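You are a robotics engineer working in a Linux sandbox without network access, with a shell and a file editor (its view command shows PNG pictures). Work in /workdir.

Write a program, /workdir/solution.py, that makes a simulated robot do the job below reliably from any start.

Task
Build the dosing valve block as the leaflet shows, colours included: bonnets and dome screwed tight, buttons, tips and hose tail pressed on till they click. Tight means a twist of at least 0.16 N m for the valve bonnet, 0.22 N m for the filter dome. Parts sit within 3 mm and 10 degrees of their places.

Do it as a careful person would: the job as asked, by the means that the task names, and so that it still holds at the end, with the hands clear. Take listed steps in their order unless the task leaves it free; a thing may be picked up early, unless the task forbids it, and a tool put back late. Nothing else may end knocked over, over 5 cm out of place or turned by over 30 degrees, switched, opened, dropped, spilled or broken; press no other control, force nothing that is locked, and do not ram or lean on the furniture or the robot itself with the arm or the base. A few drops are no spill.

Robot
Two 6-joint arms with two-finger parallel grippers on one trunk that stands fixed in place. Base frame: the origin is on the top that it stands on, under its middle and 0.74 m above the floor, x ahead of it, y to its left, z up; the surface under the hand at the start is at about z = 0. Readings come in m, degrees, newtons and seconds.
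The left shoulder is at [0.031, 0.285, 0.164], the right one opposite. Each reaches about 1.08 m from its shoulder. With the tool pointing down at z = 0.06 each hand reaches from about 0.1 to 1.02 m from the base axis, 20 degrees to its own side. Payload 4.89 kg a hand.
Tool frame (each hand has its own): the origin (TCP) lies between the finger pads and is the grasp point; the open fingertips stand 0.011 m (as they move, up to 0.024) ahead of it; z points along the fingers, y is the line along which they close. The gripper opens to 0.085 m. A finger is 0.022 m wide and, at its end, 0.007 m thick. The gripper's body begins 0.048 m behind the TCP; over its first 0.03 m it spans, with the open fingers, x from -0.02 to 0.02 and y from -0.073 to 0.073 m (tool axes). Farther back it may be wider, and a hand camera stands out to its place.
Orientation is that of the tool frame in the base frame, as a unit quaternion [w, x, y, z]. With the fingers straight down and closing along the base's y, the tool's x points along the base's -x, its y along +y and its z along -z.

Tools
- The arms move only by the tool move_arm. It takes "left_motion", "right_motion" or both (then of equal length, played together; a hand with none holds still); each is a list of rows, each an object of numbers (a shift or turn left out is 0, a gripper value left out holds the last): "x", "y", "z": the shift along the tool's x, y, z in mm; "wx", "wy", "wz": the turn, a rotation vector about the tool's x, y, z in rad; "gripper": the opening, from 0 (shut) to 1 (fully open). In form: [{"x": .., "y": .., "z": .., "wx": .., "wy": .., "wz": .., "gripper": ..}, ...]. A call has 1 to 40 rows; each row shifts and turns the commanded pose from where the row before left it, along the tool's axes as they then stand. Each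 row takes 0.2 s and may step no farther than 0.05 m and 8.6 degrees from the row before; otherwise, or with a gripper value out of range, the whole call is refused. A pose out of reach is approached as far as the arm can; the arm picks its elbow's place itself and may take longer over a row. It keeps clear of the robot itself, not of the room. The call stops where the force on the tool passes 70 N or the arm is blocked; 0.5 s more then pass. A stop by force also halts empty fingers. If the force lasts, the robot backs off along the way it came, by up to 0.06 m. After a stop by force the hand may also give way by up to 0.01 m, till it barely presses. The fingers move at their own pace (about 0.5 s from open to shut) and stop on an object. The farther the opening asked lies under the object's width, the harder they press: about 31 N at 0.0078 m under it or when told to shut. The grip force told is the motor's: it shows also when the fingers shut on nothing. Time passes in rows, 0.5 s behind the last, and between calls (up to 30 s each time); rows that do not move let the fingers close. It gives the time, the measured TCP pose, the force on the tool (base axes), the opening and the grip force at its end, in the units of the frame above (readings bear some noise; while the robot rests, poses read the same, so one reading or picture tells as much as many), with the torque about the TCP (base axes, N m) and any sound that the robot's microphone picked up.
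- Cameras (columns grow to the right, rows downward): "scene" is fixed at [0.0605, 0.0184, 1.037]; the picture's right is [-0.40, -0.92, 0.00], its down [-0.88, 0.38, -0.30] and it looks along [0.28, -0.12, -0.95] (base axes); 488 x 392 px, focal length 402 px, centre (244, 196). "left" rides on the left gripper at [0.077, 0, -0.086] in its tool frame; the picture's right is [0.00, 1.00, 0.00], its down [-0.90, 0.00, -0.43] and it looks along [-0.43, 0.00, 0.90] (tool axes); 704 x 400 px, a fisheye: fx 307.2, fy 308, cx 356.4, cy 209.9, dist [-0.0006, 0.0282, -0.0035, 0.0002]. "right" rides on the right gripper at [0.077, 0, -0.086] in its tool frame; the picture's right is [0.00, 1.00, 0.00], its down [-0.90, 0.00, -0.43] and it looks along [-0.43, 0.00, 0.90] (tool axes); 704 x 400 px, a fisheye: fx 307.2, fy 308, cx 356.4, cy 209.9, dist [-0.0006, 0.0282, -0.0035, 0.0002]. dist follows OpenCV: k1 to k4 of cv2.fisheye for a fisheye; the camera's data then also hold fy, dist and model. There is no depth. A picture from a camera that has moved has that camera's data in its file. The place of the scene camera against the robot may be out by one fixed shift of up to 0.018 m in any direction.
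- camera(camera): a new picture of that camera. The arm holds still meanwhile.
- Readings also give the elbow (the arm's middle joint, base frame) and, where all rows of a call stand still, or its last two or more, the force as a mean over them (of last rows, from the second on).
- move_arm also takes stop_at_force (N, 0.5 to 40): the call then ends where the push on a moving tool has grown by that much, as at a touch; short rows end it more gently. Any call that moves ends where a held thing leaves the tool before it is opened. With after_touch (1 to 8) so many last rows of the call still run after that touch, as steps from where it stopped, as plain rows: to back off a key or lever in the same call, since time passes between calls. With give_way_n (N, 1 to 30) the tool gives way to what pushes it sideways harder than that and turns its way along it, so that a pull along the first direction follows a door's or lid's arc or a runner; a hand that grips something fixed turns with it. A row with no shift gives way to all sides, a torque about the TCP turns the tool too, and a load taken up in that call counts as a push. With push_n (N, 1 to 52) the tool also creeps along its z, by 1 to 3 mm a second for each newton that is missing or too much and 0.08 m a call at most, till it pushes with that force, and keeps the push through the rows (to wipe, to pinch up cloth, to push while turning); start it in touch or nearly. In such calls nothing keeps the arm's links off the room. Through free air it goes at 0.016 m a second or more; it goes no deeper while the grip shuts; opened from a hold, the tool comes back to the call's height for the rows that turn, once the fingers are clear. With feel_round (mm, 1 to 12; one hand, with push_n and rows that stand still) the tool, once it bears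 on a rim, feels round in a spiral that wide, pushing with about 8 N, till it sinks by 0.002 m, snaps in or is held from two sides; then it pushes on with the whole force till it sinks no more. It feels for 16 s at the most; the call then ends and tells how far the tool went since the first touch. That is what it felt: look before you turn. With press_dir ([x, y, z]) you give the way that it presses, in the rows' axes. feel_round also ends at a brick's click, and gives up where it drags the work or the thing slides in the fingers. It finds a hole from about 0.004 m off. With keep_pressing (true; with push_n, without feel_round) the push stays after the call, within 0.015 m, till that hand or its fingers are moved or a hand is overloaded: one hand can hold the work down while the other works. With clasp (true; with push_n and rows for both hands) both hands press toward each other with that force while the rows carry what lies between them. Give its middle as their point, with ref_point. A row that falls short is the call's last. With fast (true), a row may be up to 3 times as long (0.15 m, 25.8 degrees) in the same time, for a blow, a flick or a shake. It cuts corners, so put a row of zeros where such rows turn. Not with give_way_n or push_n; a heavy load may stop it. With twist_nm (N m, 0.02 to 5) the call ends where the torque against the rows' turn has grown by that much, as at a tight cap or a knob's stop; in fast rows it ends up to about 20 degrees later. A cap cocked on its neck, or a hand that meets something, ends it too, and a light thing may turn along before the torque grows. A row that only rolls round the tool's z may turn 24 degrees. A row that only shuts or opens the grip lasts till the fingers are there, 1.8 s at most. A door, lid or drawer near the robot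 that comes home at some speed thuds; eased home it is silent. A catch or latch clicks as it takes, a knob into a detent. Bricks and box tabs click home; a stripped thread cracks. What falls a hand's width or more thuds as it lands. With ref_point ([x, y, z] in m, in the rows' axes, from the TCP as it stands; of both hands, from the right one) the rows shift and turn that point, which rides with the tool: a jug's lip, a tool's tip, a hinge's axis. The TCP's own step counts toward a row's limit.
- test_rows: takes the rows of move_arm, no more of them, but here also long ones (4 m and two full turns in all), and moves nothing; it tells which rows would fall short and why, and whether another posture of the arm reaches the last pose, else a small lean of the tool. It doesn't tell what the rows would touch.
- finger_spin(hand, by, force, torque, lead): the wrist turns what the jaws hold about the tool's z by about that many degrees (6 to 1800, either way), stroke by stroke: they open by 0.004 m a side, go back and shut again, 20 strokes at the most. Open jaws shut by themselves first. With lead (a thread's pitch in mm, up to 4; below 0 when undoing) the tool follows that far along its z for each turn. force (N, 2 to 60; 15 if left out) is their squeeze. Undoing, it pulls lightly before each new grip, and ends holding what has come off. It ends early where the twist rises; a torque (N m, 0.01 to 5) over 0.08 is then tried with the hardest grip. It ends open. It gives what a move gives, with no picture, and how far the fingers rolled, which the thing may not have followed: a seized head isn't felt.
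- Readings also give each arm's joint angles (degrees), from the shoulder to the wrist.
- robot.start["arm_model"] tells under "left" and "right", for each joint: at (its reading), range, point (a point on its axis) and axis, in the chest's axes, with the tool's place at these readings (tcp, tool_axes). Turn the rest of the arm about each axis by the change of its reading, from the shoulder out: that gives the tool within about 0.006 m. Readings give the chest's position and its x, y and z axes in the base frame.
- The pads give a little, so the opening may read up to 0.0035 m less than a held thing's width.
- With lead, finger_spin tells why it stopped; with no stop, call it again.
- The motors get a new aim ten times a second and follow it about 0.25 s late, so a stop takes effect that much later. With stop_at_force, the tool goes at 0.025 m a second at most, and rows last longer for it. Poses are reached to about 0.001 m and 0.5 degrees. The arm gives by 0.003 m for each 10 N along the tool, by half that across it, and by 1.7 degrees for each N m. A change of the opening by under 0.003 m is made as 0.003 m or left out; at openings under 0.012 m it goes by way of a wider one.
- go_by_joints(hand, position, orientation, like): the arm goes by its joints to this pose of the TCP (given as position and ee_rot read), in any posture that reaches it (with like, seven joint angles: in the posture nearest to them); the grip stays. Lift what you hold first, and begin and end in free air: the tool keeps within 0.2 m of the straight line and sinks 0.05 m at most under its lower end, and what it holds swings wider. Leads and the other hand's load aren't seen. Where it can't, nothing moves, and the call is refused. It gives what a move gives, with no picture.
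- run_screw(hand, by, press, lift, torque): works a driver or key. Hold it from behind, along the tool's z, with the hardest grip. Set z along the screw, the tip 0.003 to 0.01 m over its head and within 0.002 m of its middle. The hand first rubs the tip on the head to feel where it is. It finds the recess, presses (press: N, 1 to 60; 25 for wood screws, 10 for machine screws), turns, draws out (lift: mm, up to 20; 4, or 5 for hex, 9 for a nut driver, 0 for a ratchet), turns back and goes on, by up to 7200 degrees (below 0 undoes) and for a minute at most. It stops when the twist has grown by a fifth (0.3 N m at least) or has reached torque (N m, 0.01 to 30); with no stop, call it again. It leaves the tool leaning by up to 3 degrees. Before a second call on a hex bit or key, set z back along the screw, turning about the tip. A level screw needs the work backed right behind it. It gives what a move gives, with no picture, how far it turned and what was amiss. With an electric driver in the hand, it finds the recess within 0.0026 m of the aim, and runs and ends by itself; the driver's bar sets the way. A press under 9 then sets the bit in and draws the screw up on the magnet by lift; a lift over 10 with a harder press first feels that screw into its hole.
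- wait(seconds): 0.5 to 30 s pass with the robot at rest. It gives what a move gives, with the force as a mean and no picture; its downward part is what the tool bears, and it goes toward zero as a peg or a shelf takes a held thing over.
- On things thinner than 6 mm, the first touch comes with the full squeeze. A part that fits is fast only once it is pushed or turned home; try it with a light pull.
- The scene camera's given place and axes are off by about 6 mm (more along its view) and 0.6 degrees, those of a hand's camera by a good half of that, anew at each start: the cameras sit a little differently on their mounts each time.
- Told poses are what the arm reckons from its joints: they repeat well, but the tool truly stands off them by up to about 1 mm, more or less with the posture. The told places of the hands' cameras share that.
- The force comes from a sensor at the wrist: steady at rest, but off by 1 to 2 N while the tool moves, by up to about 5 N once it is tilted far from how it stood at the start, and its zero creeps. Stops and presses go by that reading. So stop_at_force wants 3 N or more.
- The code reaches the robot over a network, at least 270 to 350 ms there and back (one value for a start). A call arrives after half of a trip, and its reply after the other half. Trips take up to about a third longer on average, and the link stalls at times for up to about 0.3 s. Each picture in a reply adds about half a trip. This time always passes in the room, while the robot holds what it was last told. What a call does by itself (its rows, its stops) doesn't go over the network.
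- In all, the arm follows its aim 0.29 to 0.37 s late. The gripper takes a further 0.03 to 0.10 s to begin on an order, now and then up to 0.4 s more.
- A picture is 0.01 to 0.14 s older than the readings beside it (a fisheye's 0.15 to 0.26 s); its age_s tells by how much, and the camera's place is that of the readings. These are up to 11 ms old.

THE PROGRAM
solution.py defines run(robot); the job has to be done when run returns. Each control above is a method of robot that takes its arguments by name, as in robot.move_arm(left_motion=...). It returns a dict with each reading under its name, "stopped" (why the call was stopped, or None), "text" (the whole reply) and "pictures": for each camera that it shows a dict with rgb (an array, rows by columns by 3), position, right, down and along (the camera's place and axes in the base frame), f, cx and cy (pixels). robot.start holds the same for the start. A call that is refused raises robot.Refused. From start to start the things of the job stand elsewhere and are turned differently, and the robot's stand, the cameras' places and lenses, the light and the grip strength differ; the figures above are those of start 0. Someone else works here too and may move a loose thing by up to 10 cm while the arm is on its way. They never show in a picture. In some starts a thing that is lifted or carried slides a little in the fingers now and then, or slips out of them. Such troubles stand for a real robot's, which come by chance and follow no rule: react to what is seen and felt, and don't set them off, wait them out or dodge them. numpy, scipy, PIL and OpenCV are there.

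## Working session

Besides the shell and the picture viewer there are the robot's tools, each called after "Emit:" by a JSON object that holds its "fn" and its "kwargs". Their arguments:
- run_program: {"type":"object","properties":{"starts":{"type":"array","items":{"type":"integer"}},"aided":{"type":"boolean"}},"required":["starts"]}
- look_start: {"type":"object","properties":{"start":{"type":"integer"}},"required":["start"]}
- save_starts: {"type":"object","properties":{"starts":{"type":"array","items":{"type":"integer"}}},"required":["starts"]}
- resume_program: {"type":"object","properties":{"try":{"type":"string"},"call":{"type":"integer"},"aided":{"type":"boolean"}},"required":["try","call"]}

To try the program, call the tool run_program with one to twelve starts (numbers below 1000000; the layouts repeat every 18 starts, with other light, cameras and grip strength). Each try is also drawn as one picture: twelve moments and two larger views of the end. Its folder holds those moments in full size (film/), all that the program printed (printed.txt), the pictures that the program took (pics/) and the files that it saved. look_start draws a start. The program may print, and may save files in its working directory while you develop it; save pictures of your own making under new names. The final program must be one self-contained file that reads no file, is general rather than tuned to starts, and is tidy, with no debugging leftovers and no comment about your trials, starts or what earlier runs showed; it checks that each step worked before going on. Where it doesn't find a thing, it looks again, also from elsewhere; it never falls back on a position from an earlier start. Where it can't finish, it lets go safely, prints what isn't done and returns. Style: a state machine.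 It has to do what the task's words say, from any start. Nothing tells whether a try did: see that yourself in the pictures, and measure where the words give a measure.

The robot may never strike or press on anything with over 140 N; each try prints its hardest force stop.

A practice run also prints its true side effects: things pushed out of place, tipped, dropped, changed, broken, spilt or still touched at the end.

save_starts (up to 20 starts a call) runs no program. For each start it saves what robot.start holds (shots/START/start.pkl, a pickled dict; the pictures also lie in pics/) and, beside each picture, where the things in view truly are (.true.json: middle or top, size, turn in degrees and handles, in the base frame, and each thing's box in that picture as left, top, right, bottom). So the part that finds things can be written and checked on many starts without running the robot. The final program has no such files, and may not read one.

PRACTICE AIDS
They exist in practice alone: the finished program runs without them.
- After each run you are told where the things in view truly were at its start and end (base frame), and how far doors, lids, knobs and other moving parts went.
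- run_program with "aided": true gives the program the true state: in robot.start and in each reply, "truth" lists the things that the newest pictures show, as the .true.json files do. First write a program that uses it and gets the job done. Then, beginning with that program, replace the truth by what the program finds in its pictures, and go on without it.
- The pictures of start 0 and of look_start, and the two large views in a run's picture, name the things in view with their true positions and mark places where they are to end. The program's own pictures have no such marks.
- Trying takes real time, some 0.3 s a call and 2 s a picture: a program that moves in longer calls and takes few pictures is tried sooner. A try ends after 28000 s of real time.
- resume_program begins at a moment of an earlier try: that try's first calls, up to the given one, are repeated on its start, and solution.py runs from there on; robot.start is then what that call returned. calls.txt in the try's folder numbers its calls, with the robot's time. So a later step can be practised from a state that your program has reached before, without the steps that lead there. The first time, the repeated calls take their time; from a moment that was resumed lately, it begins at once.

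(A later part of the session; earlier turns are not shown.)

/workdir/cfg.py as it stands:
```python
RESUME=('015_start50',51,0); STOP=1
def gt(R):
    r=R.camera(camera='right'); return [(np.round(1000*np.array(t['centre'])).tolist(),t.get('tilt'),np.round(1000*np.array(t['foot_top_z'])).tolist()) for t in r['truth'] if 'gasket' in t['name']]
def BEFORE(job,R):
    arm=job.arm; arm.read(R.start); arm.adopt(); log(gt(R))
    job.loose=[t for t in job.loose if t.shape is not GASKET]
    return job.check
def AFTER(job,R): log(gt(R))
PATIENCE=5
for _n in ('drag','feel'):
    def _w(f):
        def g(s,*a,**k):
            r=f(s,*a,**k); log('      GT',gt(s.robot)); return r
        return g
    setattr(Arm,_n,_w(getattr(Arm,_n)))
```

```bash
cd /workdir && cat src/j_job.py
```

```text
# ---------------------------------------------------------------- the job

# Poses (x, y on the arm's own side, z, tilt) from which an arm sees its half of the table.
SWEEP = [(450, 330, 210, -12), (380, 330, 200, 10), (290, 330, 190, 28),
         (290, 110, 190, 28), (380, 110, 200, 10), (450, 110, 210, -12)]
SWEEP_SHIFTS = [(0, 0, 0), (-20, 70, 10), (0, -70, 20)]
# Poses (x, y, z from the block's origin, heading, tilt) from which a camera is calibrated.
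CALIBRATION = [(35, 0, 87, 0, -20), (-10, 0, 77, 0, 0), (-65, 0, 67, 0, 25),
               (-35, 35, 67, -80, 45), (-35, -35, 67, 80, 45)]
OVER_RIM, PAST_RIM = 23.0, 33.5     # openings that bring the fingertips over a boss's rim, and past it
PATIENCE = 14           # setbacks in one step


class Job:
    """The state machine. Each state is a method that returns the next one; None ends the job.

    survey > choose > (inspect) > plan > approach > pick > carry > aim > insert > (screw, press) > check > choose ...
    A part that can't be fitted as it lies goes from aim to set_down and is taken anew;
    one that isn't where it was goes to search, and one that can't be taken to shove.
    """

    def __init__(self, robot):
        self.robot = robot
        self.arms = [Arm(robot, "right"), Arm(robot, "left")]
        self.arm = self.arms[0]     # the one at work; the other is parked
        self.bench = None
        self.done = set()           # of the steps
        self.tries = Counter()      # in this step, by kind
        self.loose = []             # the parts on the bench, but for the one that is worked on
        self.mirages = []           # matches that a closer look didn't bear out
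        self.part = self.grasp = self.last_seen = None
        self.fast = False           # whether the part has clicked home or is screwed tight

    def run(self):
        state = self.survey
        while state:
            try:
                state = state()
            except self.robot.Refused as refusal:
                print("Refused:", refusal)
                self.arm.adopt()
                state = self.report if state == self.finish else self.finish

    # ------------------------------------------------------------ what the states share

    @property
    def to_do(self):
        return [step for step in STEPS if step not in self.done]

    @property
    def step(self):
        return self.to_do[0]

    @property
    def fitted(self):
        return [step.thing(self.bench.block, step.home) for step in STEPS if step in self.done]

    @property
    def holding(self):
        return self.grasp is not None and self.grasp.hold.bears_out(self.arm.gap)

    @property
    def held(self):
        return self.grasp.held.carried_by(self.arm)

    def foot(self, thing):
        """The height of a thing's foot over the block's top."""
        return thing.at(0)[2] - self.bench.block.origin[2]

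    def missing(self):
        """How many of each shape are still needed and not known to lie anywhere."""
        return Counter(step.shape for step in self.to_do) - Counter(thing.shape for thing in self.loose)

    def planner(self, *more):
        things = self.loose + self.fitted + [thing for thing in more if thing]
        return Planner(self.bench, self.arms, things, shake=6.0 * self.tries["setback"])

    def finder(self, views, *more):
        screens = [thing for thing in (*self.loose, *self.fitted, *more) if thing.score > LIKELY]
        return Finder(self.bench, views, screens)

    def setback(self, state):
        self.tries["setback"] += 1
        return state if self.tries["setback"] < PATIENCE else self.finish

    def way_to(self, goal, gap, held=None):
        """The stops of a free way to a pose that the arm can follow; None if there is none."""
        for _ in range(4):
            stops = self.planner(self.part).route(self.arm, goal, gap, held)
            if not stops or self.arm.reaches(*stops):
                return stops
        return None

    def travel(self, goal, gap=FULL_GAP):
        """Takes the empty hand to a pose by a free way; tells whether it got there."""
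        stops = self.way_to(goal, max(gap, self.arm.gap))
        return bool(stops) and self.arm.move(*stops, gap=gap)

    def park(self):
        arm = self.arm
        if not arm.parked and not (self.bench and self.travel(arm.rest, arm.gap)):
            arm.move(arm.pose.at_height(max(250, arm.pose.p[2])), arm.rest)

    def use(self, arm):
        if arm is not self.arm:
            self.park()
            self.arm = arm

    def use_arm_near(self, point):
        if self.arm.side * (point[1] + 30) < -150:
            self.use(next(arm for arm in self.arms if arm is not self.arm))

    def look_at(self, thing, directions):
        """Pictures of a thing from about the given directions."""
        views = []
        for direction in directions:
            poses = islice(self.planner(self.part).viewpoints(self.arm, thing, direction), 8)
            if any(self.travel(pose) for pose in poses):
                views.append(self.arm.look())
        return views

    def sweep(self):
        """Pictures of the whole table, from other places each time."""
        shift, views = SWEEP_SHIFTS[self.tries["sweep"] % len(SWEEP_SHIFTS)], []
        self.tries["sweep"] += 1
        for arm in sorted(self.arms, key=lambda arm: arm is not self.arm):
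            self.use(arm)
            for x, y, z, tilt in SWEEP:
                pose = Pose((np.array([x, y, z], float) + shift) * [1, arm.side, 1], 0, tilt)
                if self.travel(pose, 0) if self.bench else arm.move(pose, gap=0):
                    views.append(arm.look())
        return views

    def calibrate(self, arm, block):
        """Calibrates an arm's camera; gives the block as that arm sees it, or None."""
        self.use(arm)
        poses, views = [Pose(block.point(x, y, z), heading, tilt) for x, y, z, heading, tilt in CALIBRATION], []
        arm.move(arm.pose.at_height(max(210, arm.pose.p[2])), poses[0].at_height(210), gap=FULL_GAP)
        for pose in poses:
            arm.move(pose)
            views.append(arm.look())
        block = calibrate(arm.camera, views, block)
        if block:
            balance_white(arm.camera, views, block)
        arm.adopt()
        arm.move(poses[1], poses[1].at_height(210))
        return block

    def let_go(self):
        self.arm.grip(self.grasp.width + 8)
        self.arm.rise(HOVER + 5)
        self.grasp = None

    # ------------------------------------------------------------ states: finding

    def survey(self):
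        """Calibrates both cameras on the block, and maps the bench and the parts."""
        if self.tries["sweep"] == len(SWEEP_SHIFTS):
            return self.finish
        self.arms[1].move(self.arms[1].rest)
        views = self.sweep()
        rough = find_block(views)
        blocks = {arm: rough and self.calibrate(arm, rough) for arm in reversed(self.arms)}
        block, other = (blocks[arm] for arm in self.arms)
        if not (block and other and np.linalg.norm(block.origin - other.origin) < 3.5):
            return self.survey
        for arm in self.arms:
            arm.camera.offset = block.origin - blocks[arm].origin
            arm.adopt()
        for view in views:
            view.update()
        self.bench = Bench(block, find_leaflet([view for view in views if view.eye[0] > 300], block))
        self.bench.find_props(views)
        self.loose = Finder(self.bench, views).survey(self.missing(), [])
        self.tries.clear()
        return self.choose

    def choose(self):
        """Takes up the part for the next step."""
        if not self.to_do:
            return self.finish
        candidates = [thing for thing in self.loose if thing.shape is self.step.shape]
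        if not candidates:
            return self.search
        self.part = max(candidates, key=lambda thing: min(thing.score, SURE) - thing.lean / 500)
        self.loose.remove(self.part)
        return self.plan if self.part.score > SURE and self.part.lean < 1 else self.inspect

    def inspect(self):
        """Looks at the part from close by and from several sides."""
        part = self.part
        self.use_arm_near(part.centre)
        front = self.bench.block.heading + 180
        if 25 < part.lean < 155:
            ends = [sign * level(heading_of(part.axis)) for sign in (1, -1)]
            directions = [UP + 0.3 * level(front), *(UP + 1.1 * end for end in ends)]
        else:
            directions = [UP + 0.8 * level(front + turn) for turn in (-50, 50)]
        finder = self.finder(self.look_at(part, directions))
        self.part = seen = finder.examine(part.shape, part.centre, 30)
        if seen and seen.score > LIKELY and finder.snugness(seen) > 0.25 and not any(map(seen.overlaps, self.fitted)):
            self.loose = [thing for thing in self.loose if not (thing.overlaps(seen) and thing.score < seen.score)]
            return self.plan
        self.part, self.last_seen = None, part.centre
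        self.mirages.append(replace(part, score=0))
        return self.setback(self.choose)

    def search(self):
        """Looks for the missing parts: around where one was last, and then all over."""
        self.part = None
        if self.last_seen is not None:
            area = Thing(AREA, np.append(self.last_seen[:2], self.bench.ground(self.last_seen) + 10), UP)
            self.last_seen = None
            self.use_arm_near(area.centre)
            views = self.look_at(area, [UP + 0.5 * level(heading) for heading in (100, 180, -100)])
            mirages = [thing for thing in self.mirages if thing.shape.paint in GREYS and self.tries["search"]]
            self.tries["search"] += 1
            found = self.finder(views).survey(self.missing(), self.loose + self.fitted + mirages)
            self.loose += [thing for thing in found if thing.score > LIKELY]
            return self.choose
        if self.tries["sweep"] == len(SWEEP_SHIFTS):
            return self.finish
        views, self.loose = self.sweep(), []
        self.loose = self.finder(views).survey(self.missing(), self.fitted)
        return self.choose

    # ------------------------------------------------------------ states: taking

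    def plan(self):
        self.grasp = self.planner().plan(self.part, self.step)
        return self.approach if self.grasp else self.setback(self.shove)

    def shove(self):
        """Pushes a part that the jaws can't get round into the open."""
        for arm, start, end in islice(self.planner().shoves(self.part), 3):
            self.use(arm)
            if self.travel(start.shifted(HOVER * UP), 0) and arm.reaches(start, end):
                if arm.feel(start):
                    arm.feel(end, step=3)
                self.part = replace(self.part, centre=self.part.centre + (arm.p - start.p) * [0.75, 0.75, 0])
                arm.rise(HOVER)
                break
        return self.inspect

    def approach(self):
        """Brings the open jaws over the part, and makes sure that it is still there."""
        grasp, self.grasp = self.grasp, None
        self.use(grasp.arm)
        if not self.travel(grasp.pose.shifted(HOVER * UP), grasp.opening):
            return self.setback(self.plan)
        self.arm.reaches(grasp.pose, grasp.pose.at_height(180), grasp.goal.at_height(180), grasp.goal)
        if self.arm.bars(grasp.pose) or self.arm.bars(grasp.goal):
            return self.plan
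        finder = self.finder([self.arm.look()])
        seen = finder.follow(self.part)
        if seen.score + finder.snugness(seen) < 0.55:
            return self.setback(self.inspect)
        shift, turn = seen.centre - self.part.centre, angle_between(seen.axis, self.part.axis)
        self.part = seen
        if np.linalg.norm(shift) > 3 or turn > 6:
            return self.setback(self.plan)
        self.grasp = replace(grasp, pose=grasp.pose.shifted(shift * [1, 1, 0]))
        return self.pick

    def pick(self):
        """Takes the part; a cap that sits on its thread is undone first."""
        arm, grasp = self.arm, self.grasp
        arm.feel(grasp.pose.shifted(30 * UP), grasp.pose)
        if np.linalg.norm(arm.p - grasp.pose.p) > 1.2:
            arm.feel(grasp.pose, step=1.5)
        if arm.p[2] < grasp.pose.p[2] + 2.5:
            arm.grip(grasp.hold.squeeze)
        if not self.holding:
            self.arm.grip(grasp.opening)
            self.arm.rise(HOVER)
            self.grasp = None
            return self.setback(self.inspect)
        held = self.part.held_at(arm)
        held.centre[1] = -grasp.hold.beside
        if held.shape is GASKET:        # it centres itself on the pad inside it
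            held.centre[0] = 0
        held.axis = unit(held.axis * ([0, 1, 0] if grasp.by_the_ends else [1, 0, 1]))
        if self.step.torque and self.part.overlaps(self.step.thing(self.bench.block, self.step.home)):
            arm.spin(-1800, 2 * self.step.torque)
            arm.grip(0)
        grasp.held, self.part = held, None
        arm.rise(HOVER)
        return self.carry

    def carry(self):
        """Takes the part to over its place, or to over the spot where it is to be set down."""
        grasp, step = self.grasp, self.step
        if not self.holding:
            return self.lost
        goal = grasp.goal.shifted((CLEAR if grasp.staged else CLEAR + step.rim - step.caught) * UP)
        stops = self.way_to(goal, grasp.width, grasp.held)
        arrived = bool(stops) and self.arm.move(*stops, step=30)
        if not self.holding:
            return self.lost
        return self.aim if arrived else self.setback(self.put_aside)

    def lost(self):
        """The part has left the jaws."""
        self.last_seen, self.grasp = self.held.centre, None
        self.arm.rise(20)
        return self.setback(self.search)

    def put_aside(self):
        """Finds a spot on the mat for a held part that can't be fitted as it is held."""
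        grasp, planner = replace(self.grasp, pose=self.arm.pose), self.planner()
        for upright in (True, False) if grasp.rights and grasp.held.shape.name not in TOPPLING else (False, True):
            for goal, _ in planner.ways_down(grasp, upright):
                self.grasp = replace(grasp, goal=goal, staged=True)
                return self.carry
        return self.finish

    def set_down(self):
        arm, grasp = self.arm, self.grasp
        spot = grasp.held.carried_by(grasp.goal)
        tilt = grasp.slant if spot.lean < 45 else grasp.goal.tilt
        axis = Pose(spot.centre, grasp.goal.heading, tilt).R @ grasp.held.axis
        self.part = resting(spot.shape, np.append(spot.centre[:2], self.bench.ground(spot.centre)), axis)
        pose = grasp.pose_for(self.part.centre, grasp.goal.heading, tilt)
        if arm.feel(pose.shifted(5 * UP)):
            arm.feel(pose.shifted(-6 * UP), force=3.5, step=1.5)
        self.let_go()
        return self.inspect

    # ------------------------------------------------------------ states: fitting

    def aim(self):
        """Sees how the part sits in the jaws, and where the block is from here."""
        arm, grasp = self.arm, self.grasp
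        view = arm.look()
        seen = Finder(self.bench, [view]).in_hand(self.held, arm.R, arm.R @ grasp.pose.R[2])
        if seen.score > DOUBTFUL and seen.shape is not GASKET:
            grasp.held = seen.held_at(arm)
        if grasp.staged:
            return self.set_down
        self.bench.block = self.finder([view], replace(self.held, score=1)).block_now()
        return self.insert if grasp.rights else self.setback(self.put_aside)

    def insert(self):
        """Lowers the part into its place until it bears there."""
        arm, grasp, step = self.arm, self.grasp, self.step

        def at(foot):
            return grasp.pose_for(step.thing(self.bench.block, foot).centre, grasp.goal.heading, grasp.slant)

        def stuck():
            return self.holding and self.foot(self.held) > step.caught + 1

        arm.clicks = 0
        self.tries["insert"] += 1
        if arm.feel(at(step.rim + 12), at(step.rim + 4)):
            arm.feel(at(step.home - 2), step=2.5)
        if step.shape is GASKET:        # a fingertip has met the boss; the ring is dropped over it from here
            arm.hit(at(self.foot(self.held) + 0.3))
            self.let_go()
            return self.check
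        if stuck():
            arm.feel(at(step.home - 2), force=8, step=1.5)
        if stuck() and step.shape is not SPRING:
            arm.feel_round()
        if stuck():
            arm.move(at(step.rim + CLEAR), step=10)
            return self.setback(self.aim if self.tries["insert"] % 2 else self.put_aside)
        if self.holding and step.push and not arm.clicks:
            way = self.foot(self.held) - step.home + step.push / 2
            arm.feel(arm.pose.shifted(-way * UP), force=step.push, step=1.2)
        if self.holding and step.torque:
            return self.screw
        self.let_go()
        self.fast = arm.clicks > 0
        return self.press if step.clicks and not self.fast else self.check

    def over_gasket(self, aside, height, gap):
        """The pose with the fingertips at this height, closing along the gasket's slope, shifted to its high side."""
        uphill = heading_of(-self.part.axis)
        point = self.bench.block.point(self.step.x, self.step.y, height + fingertip(gap))
        return Pose(point + aside * level(uphill), uphill % 180 - 90)

    def unhook(self):
        """Frees a gasket that hangs on the rim of its boss: pulls its high side out, presses it flat and rubs it on."""
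        arm, rim, at = self.arm, self.step.rim, self.over_gasket
        off = np.linalg.norm((self.part.centre - at(0, 0, 0).p)[:2])
        if self.travel(at(-off - 3, rim + 20, 0), 0):
            arm.feel(at(-off - 3, rim + 1, 0), step=2.5)
            arm.feel(at(6, rim + 1, 0), force=3, step=0.8)
            arm.move(at(-3, rim + 1, 0), at(-3, rim + 14, 0), step=5)
            arm.move(at(-1, rim + 14, OVER_RIM), gap=OVER_RIM)
            arm.feel(at(0, rim - 1, OVER_RIM), force=9, step=2)
            arm.drag(at(5, 0, 0).p - at(0, 0, 0).p)
            arm.rise(35)
        return self.check

    def tamp(self):
        """Pushes the gasket down with a fingertip on either side of its boss."""
        if self.travel(self.over_gasket(0, self.step.rim + 20, PAST_RIM), PAST_RIM):
            self.arm.feel(self.over_gasket(0, GASKET.height + 1, PAST_RIM), force=10, step=2.5)
            self.arm.rise(35)
        return self.check

    def screw(self):
        """Takes the cap anew, with the hand right over its thread, and turns it until it is tight."""
        arm, step, hold = self.arm, self.step, self.grasp.hold
        height = self.foot(self.held) + hold.height - hold.depth + fingertip(hold.width)
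        arm.grip(hold.width + 10)
        arm.feel(Pose(self.bench.block.point(step.x, step.y, height), arm.pose.heading))
        arm.grip(0)
        arm.push(8)
        for _ in range(4):
            arm.spin(1500, step.torque)
            self.fast = "torque asked for" in arm.stopped
            if self.fast:
                break
        self.let_go()
        return self.check

    def press(self):
        """Presses the part home from above with shut fingers."""
        arm, step = self.arm, self.step
        top = Pose(self.bench.block.point(step.x, step.y, step.home + step.shape.height + fingertip(0)))
        self.part, arm.clicks = step.thing(self.bench.block, step.caught), 0
        self.tries["press"] += 1
        if self.travel(top.shifted(25 * UP), 0):
            arm.feel(top.shifted(-3 * UP), step=2.5)
            arm.push(28 if step.clicks else 12)
            if step.clicks and not arm.clicks and not self.fast:
                arm.push(min(36, 16 + 6 * self.tries["press"]), wiggle=2)
            arm.rise(30)
        self.fast = self.fast or arm.clicks > 0
        return self.check

    def check(self):
        """Looks whether the part sits where it should; if not, it is pressed or fitted anew."""
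        step, block = self.step, self.bench.block
        self.part = place = step.thing(block, step.home)
        views = self.look_at(place, [UP + 1.1 * level(block.heading + 180 + 40 * (-1) ** k * (k > 0))
                                     for k in range(1 + 2 * bool(self.tries["check"]))])
        self.tries["check"] += 1
        self.part = self.finder(views, *block.marks).in_place(step)
        seated = self.part and self.foot(self.part) < step.home + 2 and self.part.lean < 6
        if seated and (self.fast or not step.torque and (not step.clicks or self.tries["press"] > 1)):
            self.done.add(step)
            self.part, self.fast = None, False
            self.tries.clear()
            return self.choose
        if not seated and len(views) < 2:
            return self.setback(self.check)
        if not self.part:
            self.strike_off_lost(views)
            self.last_seen = place.centre
            return self.setback(self.search)
        if step.shape is GASKET:
            high_side = self.foot(self.part) + GASKET.radius * np.sin(np.radians(self.part.lean))
            return self.setback(self.tamp if high_side < step.rim - 3 and self.part.lean < 18 else self.unhook)
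        return self.setback(self.press if step.push and self.tries["press"] < 3 else self.plan)

    def strike_off_lost(self, views):
        """Takes back the steps whose parts have come out together with the missing one."""
        for step in [step for step in STEPS[::-1] if step in self.done and step.place == self.step.place]:
            self.done.remove(step)
            if self.finder(views, *self.bench.block.marks).in_place(step):
                self.done.add(step)
                break

    def finish(self):
        """Lets go of what is held and parks the arms."""
        if self.holding:
            self.arm.feel(self.arm.pose.at_height(self.bench.table))
            self.let_go()
        self.park()
        return self.report

    def report(self):
        if self.to_do:
            print("Not done:", ", ".join(map(str, self.to_do)))


def run(robot):
    Job(robot).run()
```

```bash
cd /workdir && : > cfg.py && cat src/i_planning.py src/h_steps.py src/e_parts.py
```

```text
# ---------------------------------------------------------------- planning

TOUCH = 0.7             # the least room that a planned pose leaves
HOVER = 45.0            # over a grasp
CLEAR = 22.0            # of a held part over the rim that it is to pass
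TALLEST = 92.0          # what a loose part may reach over the table
SHOVE = 25.0
HEADINGS = np.arange(-210, 211, 15)


@dataclass
class Grasp:
    arm: Arm
    pose: Pose          # where the jaws close
    hold: Hold
    opening: float      # with which they come down
    held: Thing         # the part in the tool's frame
    goal: Pose = None   # where the part is let go
    staged: bool = False    # whether that is a spot on the mat, from where it is taken anew

    @property
    def width(self):
        return self.hold.width

    @property
    def by_the_ends(self):
        return abs(self.held.axis[1]) > 0.7

    @property
    def slant(self):
        """The tilt of the tool at which the part is upright."""
        return float(np.degrees(np.arctan2(self.held.axis[0], -self.held.axis[2])))

    @property
    def rights(self):
        """Whether the arm can tilt the part upright."""
        return not self.by_the_ends and -62 < self.slant < 72

    def pose_for(self, centre, heading, tilt):
        """The tool pose that brings the part's middle to a point."""
        pose = Pose(centre, heading, tilt)
        return pose.shifted(-pose.R @ self.held.centre)


class Planner:
    """Chooses poses and ways that keep the arms off the bench, the given things and each other.

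    shake adds that much chance to the costs, so that a new try differs from the last.
    """

    def __init__(self, bench, arms, things, shake=0.0):
        self.bench, self.arms, self.things = bench, arms, things
        self.centres = np.array([thing.centre for thing in things]).reshape(-1, 1, 3)
        self.reaches = np.array([thing.shape.reach for thing in things])
        self.resting = {arm: arm_balls(arm.side, arm.rest) for arm in arms}
        self.shake, self.dice = shake, np.random.default_rng(int(shake))

    def room(self, arm, pose, gap, held=None):
        """The least distance of the hand and what it holds from anything, less a margin for the bulk."""
        limbs = arm_balls(arm.side, pose)
        if limbs is None or arm.bars(pose):
            return -np.inf
        hand = [finger_balls(round(min(gap, FULL_GAP), 1)), HAND_BODY + [0, 0, 0, 5]] + ([held.balls()] if held else [])
        hand = carried(np.vstack(hand), pose)
        balls = np.vstack([hand, limbs[:-8] + [0, 0, 0, 10]])
        points, radii = balls[:, :3], balls[:, 3]
        near = (np.linalg.norm(points - self.centres, axis=-1) - radii).min(axis=1) - self.reaches < 15
        solids = self.bench.solids + [thing for thing, is_near in zip(self.things, near) if is_near]
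        other = next(balls for owner, balls in self.resting.items() if owner is not arm)
        return min(gap_between(limbs, other) - 30, gap_between(hand, limbs[-8:]) - 14,
                   *((solid.distance(points) - radii).min() for solid in solids))

    def finger_room(self, pose, gap, *solids):
        """The least distance of the fingers from the things and from the given solids."""
        balls = carried(finger_balls(round(gap, 1)), pose)
        near = [thing for thing in self.things if np.linalg.norm(thing.centre - pose.p) < 110]
        return min(((solid.distance(balls[:, :3]) - balls[:, 3]).min() for solid in (*near, *solids)), default=np.inf)

    def route(self, arm, goal, gap, held=None):
        """The stops of a free way up, across and down to a pose; None if there is none."""
        if arm.bars(goal):
            return None
        start, hub = arm.pose, Pose(np.array([330.0, 170 * arm.side, 0]))
        height = max(start.p[2], goal.p[2])
        if np.linalg.norm((goal.p - start.p)[:2]) > 40:
            hang = np.linalg.norm(held.centre) + held.shape.reach if held else 0
            height = max(height, self.bench.table + TALLEST + max(hang, fingertip(0)))
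        for margin in (10, 3):
            for via in ([], [replace(start, tilt=0), replace(goal, tilt=0)], [hub]):
                for lift in (0, 20, 45, 80, 130):
                    stops = [pose.at_height(height + lift) for pose in (start, *via, goal)]
                    poses = stops[:1] + [pose for a, b in zip(stops, stops[1:]) for pose in eased(a, b, 16)]
                    if all(self.room(arm, pose, gap, held) > margin for pose in poses):
                        return stops + [goal]
        return None

    def viewpoints(self, arm, thing, direction):
        """Free poses from which the camera sees a thing from about this direction, the best first."""
        options = []
        for heading, tilt in product(HEADINGS[::2], (-25, -12, 0, 14, 28, 45, 62)):
            pose = Pose(thing.centre, heading, tilt)
            miss = angle_between(pose.R @ arm.camera.told_R[:, 2], -direction)
            cost = miss + 0.05 * abs(heading - arm.pose.heading) + 0.04 * abs(heading) + 0.05 * abs(tilt)
            options += [(cost + 0.3 * more, pose.shifted(pose.R @ [-6, 0, -24 - thing.shape.reach - more]))
                        for more in (0, 25, 60, 110)]
        for _, pose in sorted(options, key=lambda option: option[0]):
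            eye = pose.p + pose.R @ arm.camera.told_p
            if (self.bench.in_sight(eye, thing.centre)
                    and all(self.room(arm, pose.shifted(rise * UP), FULL_GAP) > 6 for rise in (0, 25))):
                yield pose

    def grasps(self, thing, choices, cost_of):
        """The free ones of the given ways to take a thing, the best first; cost_of may rule one out by None."""
        queue = [(cost + self.shake * self.dice.random(), k, 0, grasp) for k, (cost, grasp) in enumerate(choices)]
        heapq.heapify(queue)
        whole = Planner(self.bench, self.arms, self.things + [thing])
        while queue:
            cost, k, stage, grasp = heapq.heappop(queue)
            if stage == 2:
                yield grasp
                continue
            more = self.cost_of_room(grasp, whole) if stage else cost_of(grasp)
            if more is not None:
                heapq.heappush(queue, (cost + more, k, stage + 1, grasp))

    def cost_of_room(self, grasp, whole):
        """None where the hand can't come down, shut and lift; whole is a planner that also knows the part."""
        arm, pose = grasp.arm, grasp.pose
        if not all(whole.room(arm, pose.shifted(rise * UP), grasp.opening) > TOUCH for rise in (0, 15, HOVER)):
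            return None
        shut = self.finger_room(pose, grasp.width)
        if (shut < 1.5 or whole.room(arm, pose, grasp.width + 3) < -0.5
                or self.room(arm, pose.at_height(190), grasp.opening) < 20):
            return None
        return 12 * sum([shut < 4, *(self.room(arm, pose, grasp.opening + wider) < TOUCH for wider in (3, 6))])

    def above_ground(self, pose, width):
        """The pose, raised so far that the fingertips clear the ground."""
        corners = carried(lattice([-11, 11], [-width / 2 - 3, width / 2 + 3], [fingertip(width)], 0), pose)[:, :3]
        return pose.shifted(max(0, (self.bench.ground(corners) + TOUCH + 0.2 - corners[:, 2]).max()) * UP)

    def ways_across(self, thing):
        """Poses at which the pads close on enough of a thing's sides, each with its cost."""
        hold = HOLDS[thing.shape.name]
        plumb = abs(thing.axis[2]) > 0.99
        headings = HEADINGS if plumb else heading_of(thing.axis) + np.arange(-360, 361, 180)
        tilts = (0, 12, -12, 25, -25, 40, 55, -45, 65) if plumb else range(-60, 71, 5)
        if thing.shape is GASKET and thing.at(0)[2] - self.bench.ground(thing.centre) > 3:
            # Its wall is taken between the rails on which it lies.
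            headings = self.bench.block.heading + np.array([-105, -90, -75, 75, 90, 105])
        shifts = [(0, 0), (3, 0), (6, 0)] if plumb else list(product(np.arange(-12, 13, 2.0), (0, 3)))
        band = np.array([thing.at(height) for height in np.arange(hold.low + 0.25, hold.high, 0.5)])
        tip = fingertip(hold.width)
        for heading, tilt in product(headings[abs(headings) < 235], tilts):
            aimed = Pose(thing.at(hold.height), heading, tilt)
            R = aimed.R
            aimed = self.above_ground(aimed.shifted(R @ [0, hold.beside, hold.depth - tip]), hold.width)
            for slide, rise in shifts:
                pose = aimed.shifted(slide * thing.axis + rise * UP)
                x, _, z = ((band - pose.p) @ R).T
                contact = 0.5 * ((abs(x) < 10) & (z < tip - 0.8)).sum()
                if contact >= min(4.5, 0.5 * (hold.high - hold.low)):
                    cost = 2.5 * max(0, 10 - contact) + (2 if plumb else 0.4) * abs(slide) + 2 * rise
                    yield cost, pose, hold, thing.held_at(pose)

    def ways_along(self, thing):
        """Poses at which the pads close on the ends of a lying thing, each with its cost."""
        shape = thing.shape
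        hold = Hold(shape.height, 0, shape.height, shape.height / 2, 0)
        headings = heading_of(thing.axis) + np.arange(-270, 271, 180)
        for heading, tilt, depth in product(headings[abs(headings) < 235], range(-40, 41, 10), (0.8, 0.3, -0.2)):
            pose = Pose(thing.centre, heading, tilt)
            pose = self.above_ground(pose.shifted(pose.R[:, 2] * (depth * shape.radius - fingertip(hold.width))), hold.width)
            held = thing.held_at(pose)
            past = fingertip(hold.width) - held.centre[2]
            if past + shape.sections[[0, -1], 0].min() > 5 and abs(held.centre[0]) < 8:
                yield 80 - 20 * past / shape.radius, pose, hold, held

    def choices(self, thing):
        """The conceivable ways to take a thing, each with its cost."""
        ways = list(self.ways_across(thing))
        if thing.shape.name in REVERSIBLE and thing.lean > 30:
            ways += self.ways_across(thing.flipped())
        elif 80 < thing.lean < 100:
            ways += self.ways_along(thing)
        return [(cost + 0.08 * abs(pose.heading) + 4 * (12 - spare) + 10 * arm.parked
                 + 0.1 * max(0, -arm.side * (pose.p[1] + 30)), Grasp(arm, pose, hold, hold.width + spare, held))
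                for (cost, pose, hold, held), arm, spare in product(ways, self.arms, (12, 7))]

    def cost_to_right(self, grasp):
        if not grasp.rights:
            return None
        tilt, slant = grasp.pose.tilt, grasp.slant
        return abs(tilt) if abs(slant - tilt) < 10 else ((tilt - 15) ** 2 + (slant - 10) ** 2) / 100

    def cost_to_fit(self, grasp, step):
        """None where the fingers are in the way, or where a part to be screwed isn't held along the tool."""
        if not grasp.rights or (step.torque and abs(grasp.slant) > 13):
            return None
        pose = grasp.pose_for(step.thing(self.bench.block, step.caught).centre, 0, grasp.slant)
        if self.finger_room(pose, grasp.width, self.bench.steps[-1], *self.bench.bosses) < TOUCH:
            return None
        return self.cost_to_right(grasp)

    def way_in(self, grasp, step):
        """The pose at which a grasp has brought its part far enough into its place; None if there is none."""
        centre, width = step.thing(self.bench.block, step.caught).centre, grasp.width
        for heading in sorted(HEADINGS, key=lambda heading: abs(heading) + 0.3 * abs(heading - grasp.pose.heading)):
            pose = grasp.pose_for(centre, heading, grasp.slant)
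            if all(self.room(grasp.arm, pose.shifted(rise * UP), gap) > TOUCH for rise, gap in (
                    (0, width), (0, width + 8), (20, width + 8), (step.rim - step.caught + 50, width))):
                return pose
        return None

    def free_spots(self, near):
        """Points on the mat with room around them."""
        x, y = np.meshgrid(np.arange(-200.0, 51, 10), np.arange(-360.0, 361, 10))
        points = self.bench.block.point(x.ravel(), y.ravel(), MAT_HEIGHT - BLOCK_HEIGHT)
        solids = [*self.bench.steps[1:], *self.bench.fixtures, self.bench.stands, self.bench.bystanders, *self.things]
        room = np.min([solid.distance(points + 10 * UP) for solid in solids], axis=0)
        costs = np.where(room > 34, np.linalg.norm(points - near, axis=1) - 8 * np.minimum(room, 55), np.inf)
        while np.isfinite(costs.min()):
            spot = points[costs.argmin()]
            yield spot
            costs[np.linalg.norm(points - spot, axis=1) < 50] = np.inf

    def ways_down(self, grasp, upright):
        """Poses that stand or lay the held part on the mat, each with the part as it then rests."""
        tilt = grasp.slant
        if not upright:
            tilt = grasp.pose.tilt if grasp.by_the_ends else min(wrap(tilt + np.array([-90, 90])), key=abs)
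        headings = sorted(HEADINGS[::2], key=lambda heading: abs(heading - grasp.pose.heading) + 0.5 * abs(heading))
        for spot in islice(self.free_spots(grasp.pose.p), 6):
            for heading in headings:
                rested = resting(grasp.held.shape, spot, Pose(spot, heading, tilt).R @ grasp.held.axis)
                pose = grasp.pose_for(rested.centre, heading, tilt)
                if all(self.room(grasp.arm, pose.shifted((rise + 1.5) * UP), grasp.width + wider) > TOUCH
                       for rise, wider in ((0, 0), (0, 10), (HOVER + 40, 10))):
                    yield pose, rested
                    if upright:
                        break

    def plan(self, thing, step, regrasps=2):
        """A grasp that fits the thing, or else sets it down so that it can be fitted; None if there is none."""
        choices = self.choices(thing)
        for grasp in islice(self.grasps(thing, choices, lambda grasp: self.cost_to_fit(grasp, step)), 20):
            goal = self.way_in(grasp, step)
            if goal:
                return replace(grasp, goal=goal)
        for more, upright in product(range(regrasps), (True, False)):
            if upright and thing.shape.name in TOPPLING or not upright and step.torque and not more:
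                continue
            cost_of = self.cost_to_right if upright else lambda grasp: 0.5 * abs(grasp.pose.tilt)
            ways = ((grasp, *way) for grasp in islice(self.grasps(thing, choices, cost_of), 20)
                    for way in self.ways_down(grasp, upright))
            for grasp, goal, rested in islice(ways, 4 if more or upright else 14):
                if self.plan(rested, step, more):
                    return replace(grasp, goal=goal, staged=True)
        return None

    def shoves(self, thing):
        """Ways to push a thing into the open with shut fingers, the best first: the arm, from where and to where."""
        bench, options = self.bench, []
        foot = np.append(thing.centre[:2], bench.ground(thing.centre))
        solids = [*(step for step in bench.steps if step.distance(step.centre * [1, 1, 0] + (foot[2] + 1) * UP) < 0),
                  *bench.fixtures, bench.stands, bench.bystanders, *self.things]
        for heading in heading_of(thing.axis) + np.arange(0, 360, 30):
            path = thing.centre + np.outer(np.arange(10, SHOVE + 1, 5), level(heading))
            room = np.min([solid.distance(path) for solid in solids], axis=0)
            if room.min() > thing.shape.radius:
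                lengthwise = abs(level(heading) @ thing.axis)
                options.append((self.shake * self.dice.random() - min(room[-1], 45) - 25 * lengthwise, heading))
        for (_, heading), arm in product(sorted(options), self.arms):
            way = level(heading)
            for tilt, turn, rise in product((0, 30, 50), sorted(HEADINGS[::2], key=abs)[:7], (1, 5, 9.5)):
                pose = Pose(foot, turn, tilt)
                pose = self.above_ground(pose.shifted(-fingertip(0) * pose.R[:, 2]), 0).shifted(rise * UP)
                poses = [pose.shifted(along * way) for along in np.arange(-thing.shape.reach - 26, 0, 3)]
                depths = np.array([(balls[:, 3] - thing.distance(balls[:, :3])).max()
                                   for balls in (carried(finger_balls(0), pose) for pose in poses)])
                if depths[0] < -3 and depths.max() > 3:
                    touch = poses[np.argmax(depths > 0)]
                    start, end = touch.shifted(-9 * way), touch.shifted(SHOVE * way)
                    passed = [start.shifted(HOVER * UP), start, *eased(start, end, 8), end.shifted(HOVER * UP)]
                    if all(self.room(arm, pose, 0) > TOUCH for pose in passed):
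                        yield arm, start, end
                        break


# ---------------------------------------------------------------- the leaflet's steps

@dataclass(frozen=True)
class Step:
    """Where a part goes on the block. The heights are those of its foot over the block's top."""
    shape: Shape
    x: float
    y: float
    rim: float          # where it meets what it goes into or over
    caught: float       # from where on it can be let go
    home: float         # where it ends
    push: float = 0.0       # N, with which it is pushed there
    clicks: bool = False
    torque: float = 0.0     # N m, for a part that is screwed on

    def __str__(self):
        colour = f"{self.shape.paint} " if self.shape.name in ("stem", "button", "nozzle", "tip") else ""
        column = {LEFT: "left", MIDDLE: "middle", RIGHT: "right"}[self.y]
        return f"{colour}{self.shape.name} ({column})"

    @property
    def place(self):
        return self.x, self.y

    def thing(self, block, foot):
        return Thing(self.shape, block.point(self.x, self.y, foot + self.shape.height / 2), UP, 1.0)


VALVES = {MIDDLE: ("blue", "white", "yellow"), RIGHT: ("red", "black", "purple")}
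STEPS = [
    Step(GASKET, 0, LEFT, 18, 18.5, 0),
    *(Step(SEAT, 0, y, 16, 12.5, 10, push=6) for y in VALVES),
    Step(FILTER, 0, LEFT, 18, 13, 10, push=6),
    *(Step(STEMS[paints[0]], 0, y, 24, 8, 0, push=5) for y, paints in VALVES.items()),
    *(Step(SPRING, 0, y, 72, 45, 30) for y in VALVES),
    Step(DOME, 0, LEFT, 52, 13, 5.5, torque=0.3),
    *(Step(BONNET, 0, y, 72, 10, 2, torque=0.22) for y in VALVES),
    *(Step(BUTTONS[paints[0]], 0, y, 72, 68.5, 63.5, push=14, clicks=True) for y, paints in VALVES.items()),
    *(Step(NOZZLES[paints[1]], FRONT, y, 0, -8, -17, push=8) for y, paints in VALVES.items()),
    Step(TAIL, FRONT, LEFT, 0, -7, -12, push=16, clicks=True),
    *(Step(TIPS[paints[2]], FRONT, y, 18, 15, 8.5, push=15, clicks=True) for y, paints in VALVES.items())]


@dataclass(frozen=True)
class Hold:
    """How the jaws take a shape. The heights are counted along its axis."""
    width: float        # what they close on
    low: float          # the stretch that has this width
    high: float
    height: float       # the point that they aim at
    depth: float        # how far the fingertips reach past it
    squeeze: float = 0.0    # the opening asked
    beside: float = 0.0     # how far off the axis they close

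    def bears_out(self, gap):
        """Whether the shut jaws read as they do on the part."""
        return max(self.squeeze + 1.2, self.width - 4) < gap < self.width + 2


HOLDS = {"gasket": Hold(9.4, 0, 5, 2.5, 0.9, squeeze=6, beside=16.7),
         "seat": Hold(21.8, 1.5, 14, 11, 3, squeeze=16.5),
         "filter": Hold(20, 0, 42, 31, 6),
         "stem": Hold(7.8, 29, 70, 54, 7),
         "spring": Hold(14.2, 0, 20, 13, 5),
         "dome": Hold(38.6, 11, 56, 38, 7),
         "bonnet": Hold(39.4, 0, 50, 38, 7),
         "button": Hold(25.8, 0, 11, 8, 4),
         "nozzle": Hold(21.8, 17, 35, 27, 5),
         "hose tail": Hold(11.6, 24, 45, 35, 7),
         "tip": Hold(13.4, 10, 22, 16.3, 3.5)}
TOPPLING = ("stem", "hose tail", "tip")     # can't be stood on the mat


def stem(paint):
    return Shape("stem", paint, [
        (0, 0, paint), (2.8, 0, paint), (3.9, 1.6, paint), (3.9, 17, paint), (7, 24, paint), (9.8, 24, paint),
        (9.8, 29, paint), (3.9, 29, paint), (3.9, 70.3, paint), (2.8, 72, paint), (0, 72, None)])


def button(paint):
    return Shape("button", paint, [
        (0, 8, None), (4.5, 8, ""), (4.5, 0, paint), (12.9, 0, paint), (12.9, 11, paint), (9.6, 14.6, paint),
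        (0, 15, None)])


def nozzle(paint):
    return Shape("nozzle", paint, [
        (0, 0, paint), (5.8, 0, paint), (7, 2, paint), (7, 17, paint), (10.9, 17, paint), (10.9, 35, paint),
        (3.7, 35, "dark"), (3.7, 25, None), (0, 25, None)])


def tip(paint):
    return Shape("tip", paint, [
        (0, 0, paint), (2.4, 0, paint), (3.3, 1.6, paint), (3.3, 10.2, paint), (6.7, 10.2, paint),
        (6.7, 21.8, paint), (3.6, 21.8, paint), (2.7, 30, paint), (0, 30, None)], par=0.5)


GASKET = Shape("gasket", "orange", [
    (16.2, 2.5, "orange"), (16.2, 0, "orange"), (21.3, 0, "orange"), (21.3, 5, "orange"),
    (16.2, 5, "orange"), (16.2, 2.5, None)])
SEAT = Shape("seat", "green", [
    (0, 6.5, None), (4.2, 6.5, ""), (4.2, 0, "green"), (10, 0, "green"), (10.9, 1.5, "green"), (10.9, 14, "green"),
    (4.2, 14, ""), (4.2, 7.5, None), (0, 7.5, None)])
FILTER = Shape("filter", "teal", [
    (0, 0, "teal"), (8.7, 0, "teal"), (10, 1.5, "teal"), (10, 6, "grey"), (10, 36, "teal"), (10, 41, "teal"),
    (9.3, 42, "teal"), (0, 42, None)])
SPRING = Shape("spring", "steel", [(0, 0, "steel"), (7.1, 0, "steel"), (7.1, 20, "steel"), (0, 20, None)], par=0.4)
DOME = Shape("dome", "black", [
    (0, 0, ""), (21, 0, "black"), (21, 8, ""), (19.3, 11, ""), (19.3, 56, ""), (0, 56, None)], par=0.55)
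BONNET = Shape("bonnet", "white", [
    (0, 40, None), (16, 40, ""), (16, 0, "white"), (19.7, 0, "white"), (19.7, 48.5, ""), (18.7, 52, "white"),
    (4.2, 52, "dark"), (4.2, 44, None), (0, 44, None)])
TAIL = Shape("hose tail", "brass", [
    (0, 0, "brass"), (4.5, 0, "brass"), (5.5, 2, "brass"), (5.5, 12, "brass"), (9.6, 12, "brass"),
    (9.6, 24, "brass"), (5.7, 24, "brass"), (5.7, 42, "brass"), (5, 46, "brass"), (0, 46, None)], par=0.5)
AREA = Shape("area", None, [(0, 0, None), (110, 0, None), (110, 2, None), (0, 2, None)])   # of the table, to be looked at
STEMS = {paint: stem(paint) for paint in ("blue", "red")}
BUTTONS = {paint: button(paint) for paint in ("blue", "red")}
NOZZLES = {paint: nozzle(paint) for paint in ("white", "black")}
TIPS = {paint: tip(paint) for paint in ("yellow", "purple")}
SHAPES = [GASKET, SEAT, FILTER, SPRING, DOME, BONNET, TAIL,
          *STEMS.values(), *BUTTONS.values(), *NOZZLES.values(), *TIPS.values()]
```

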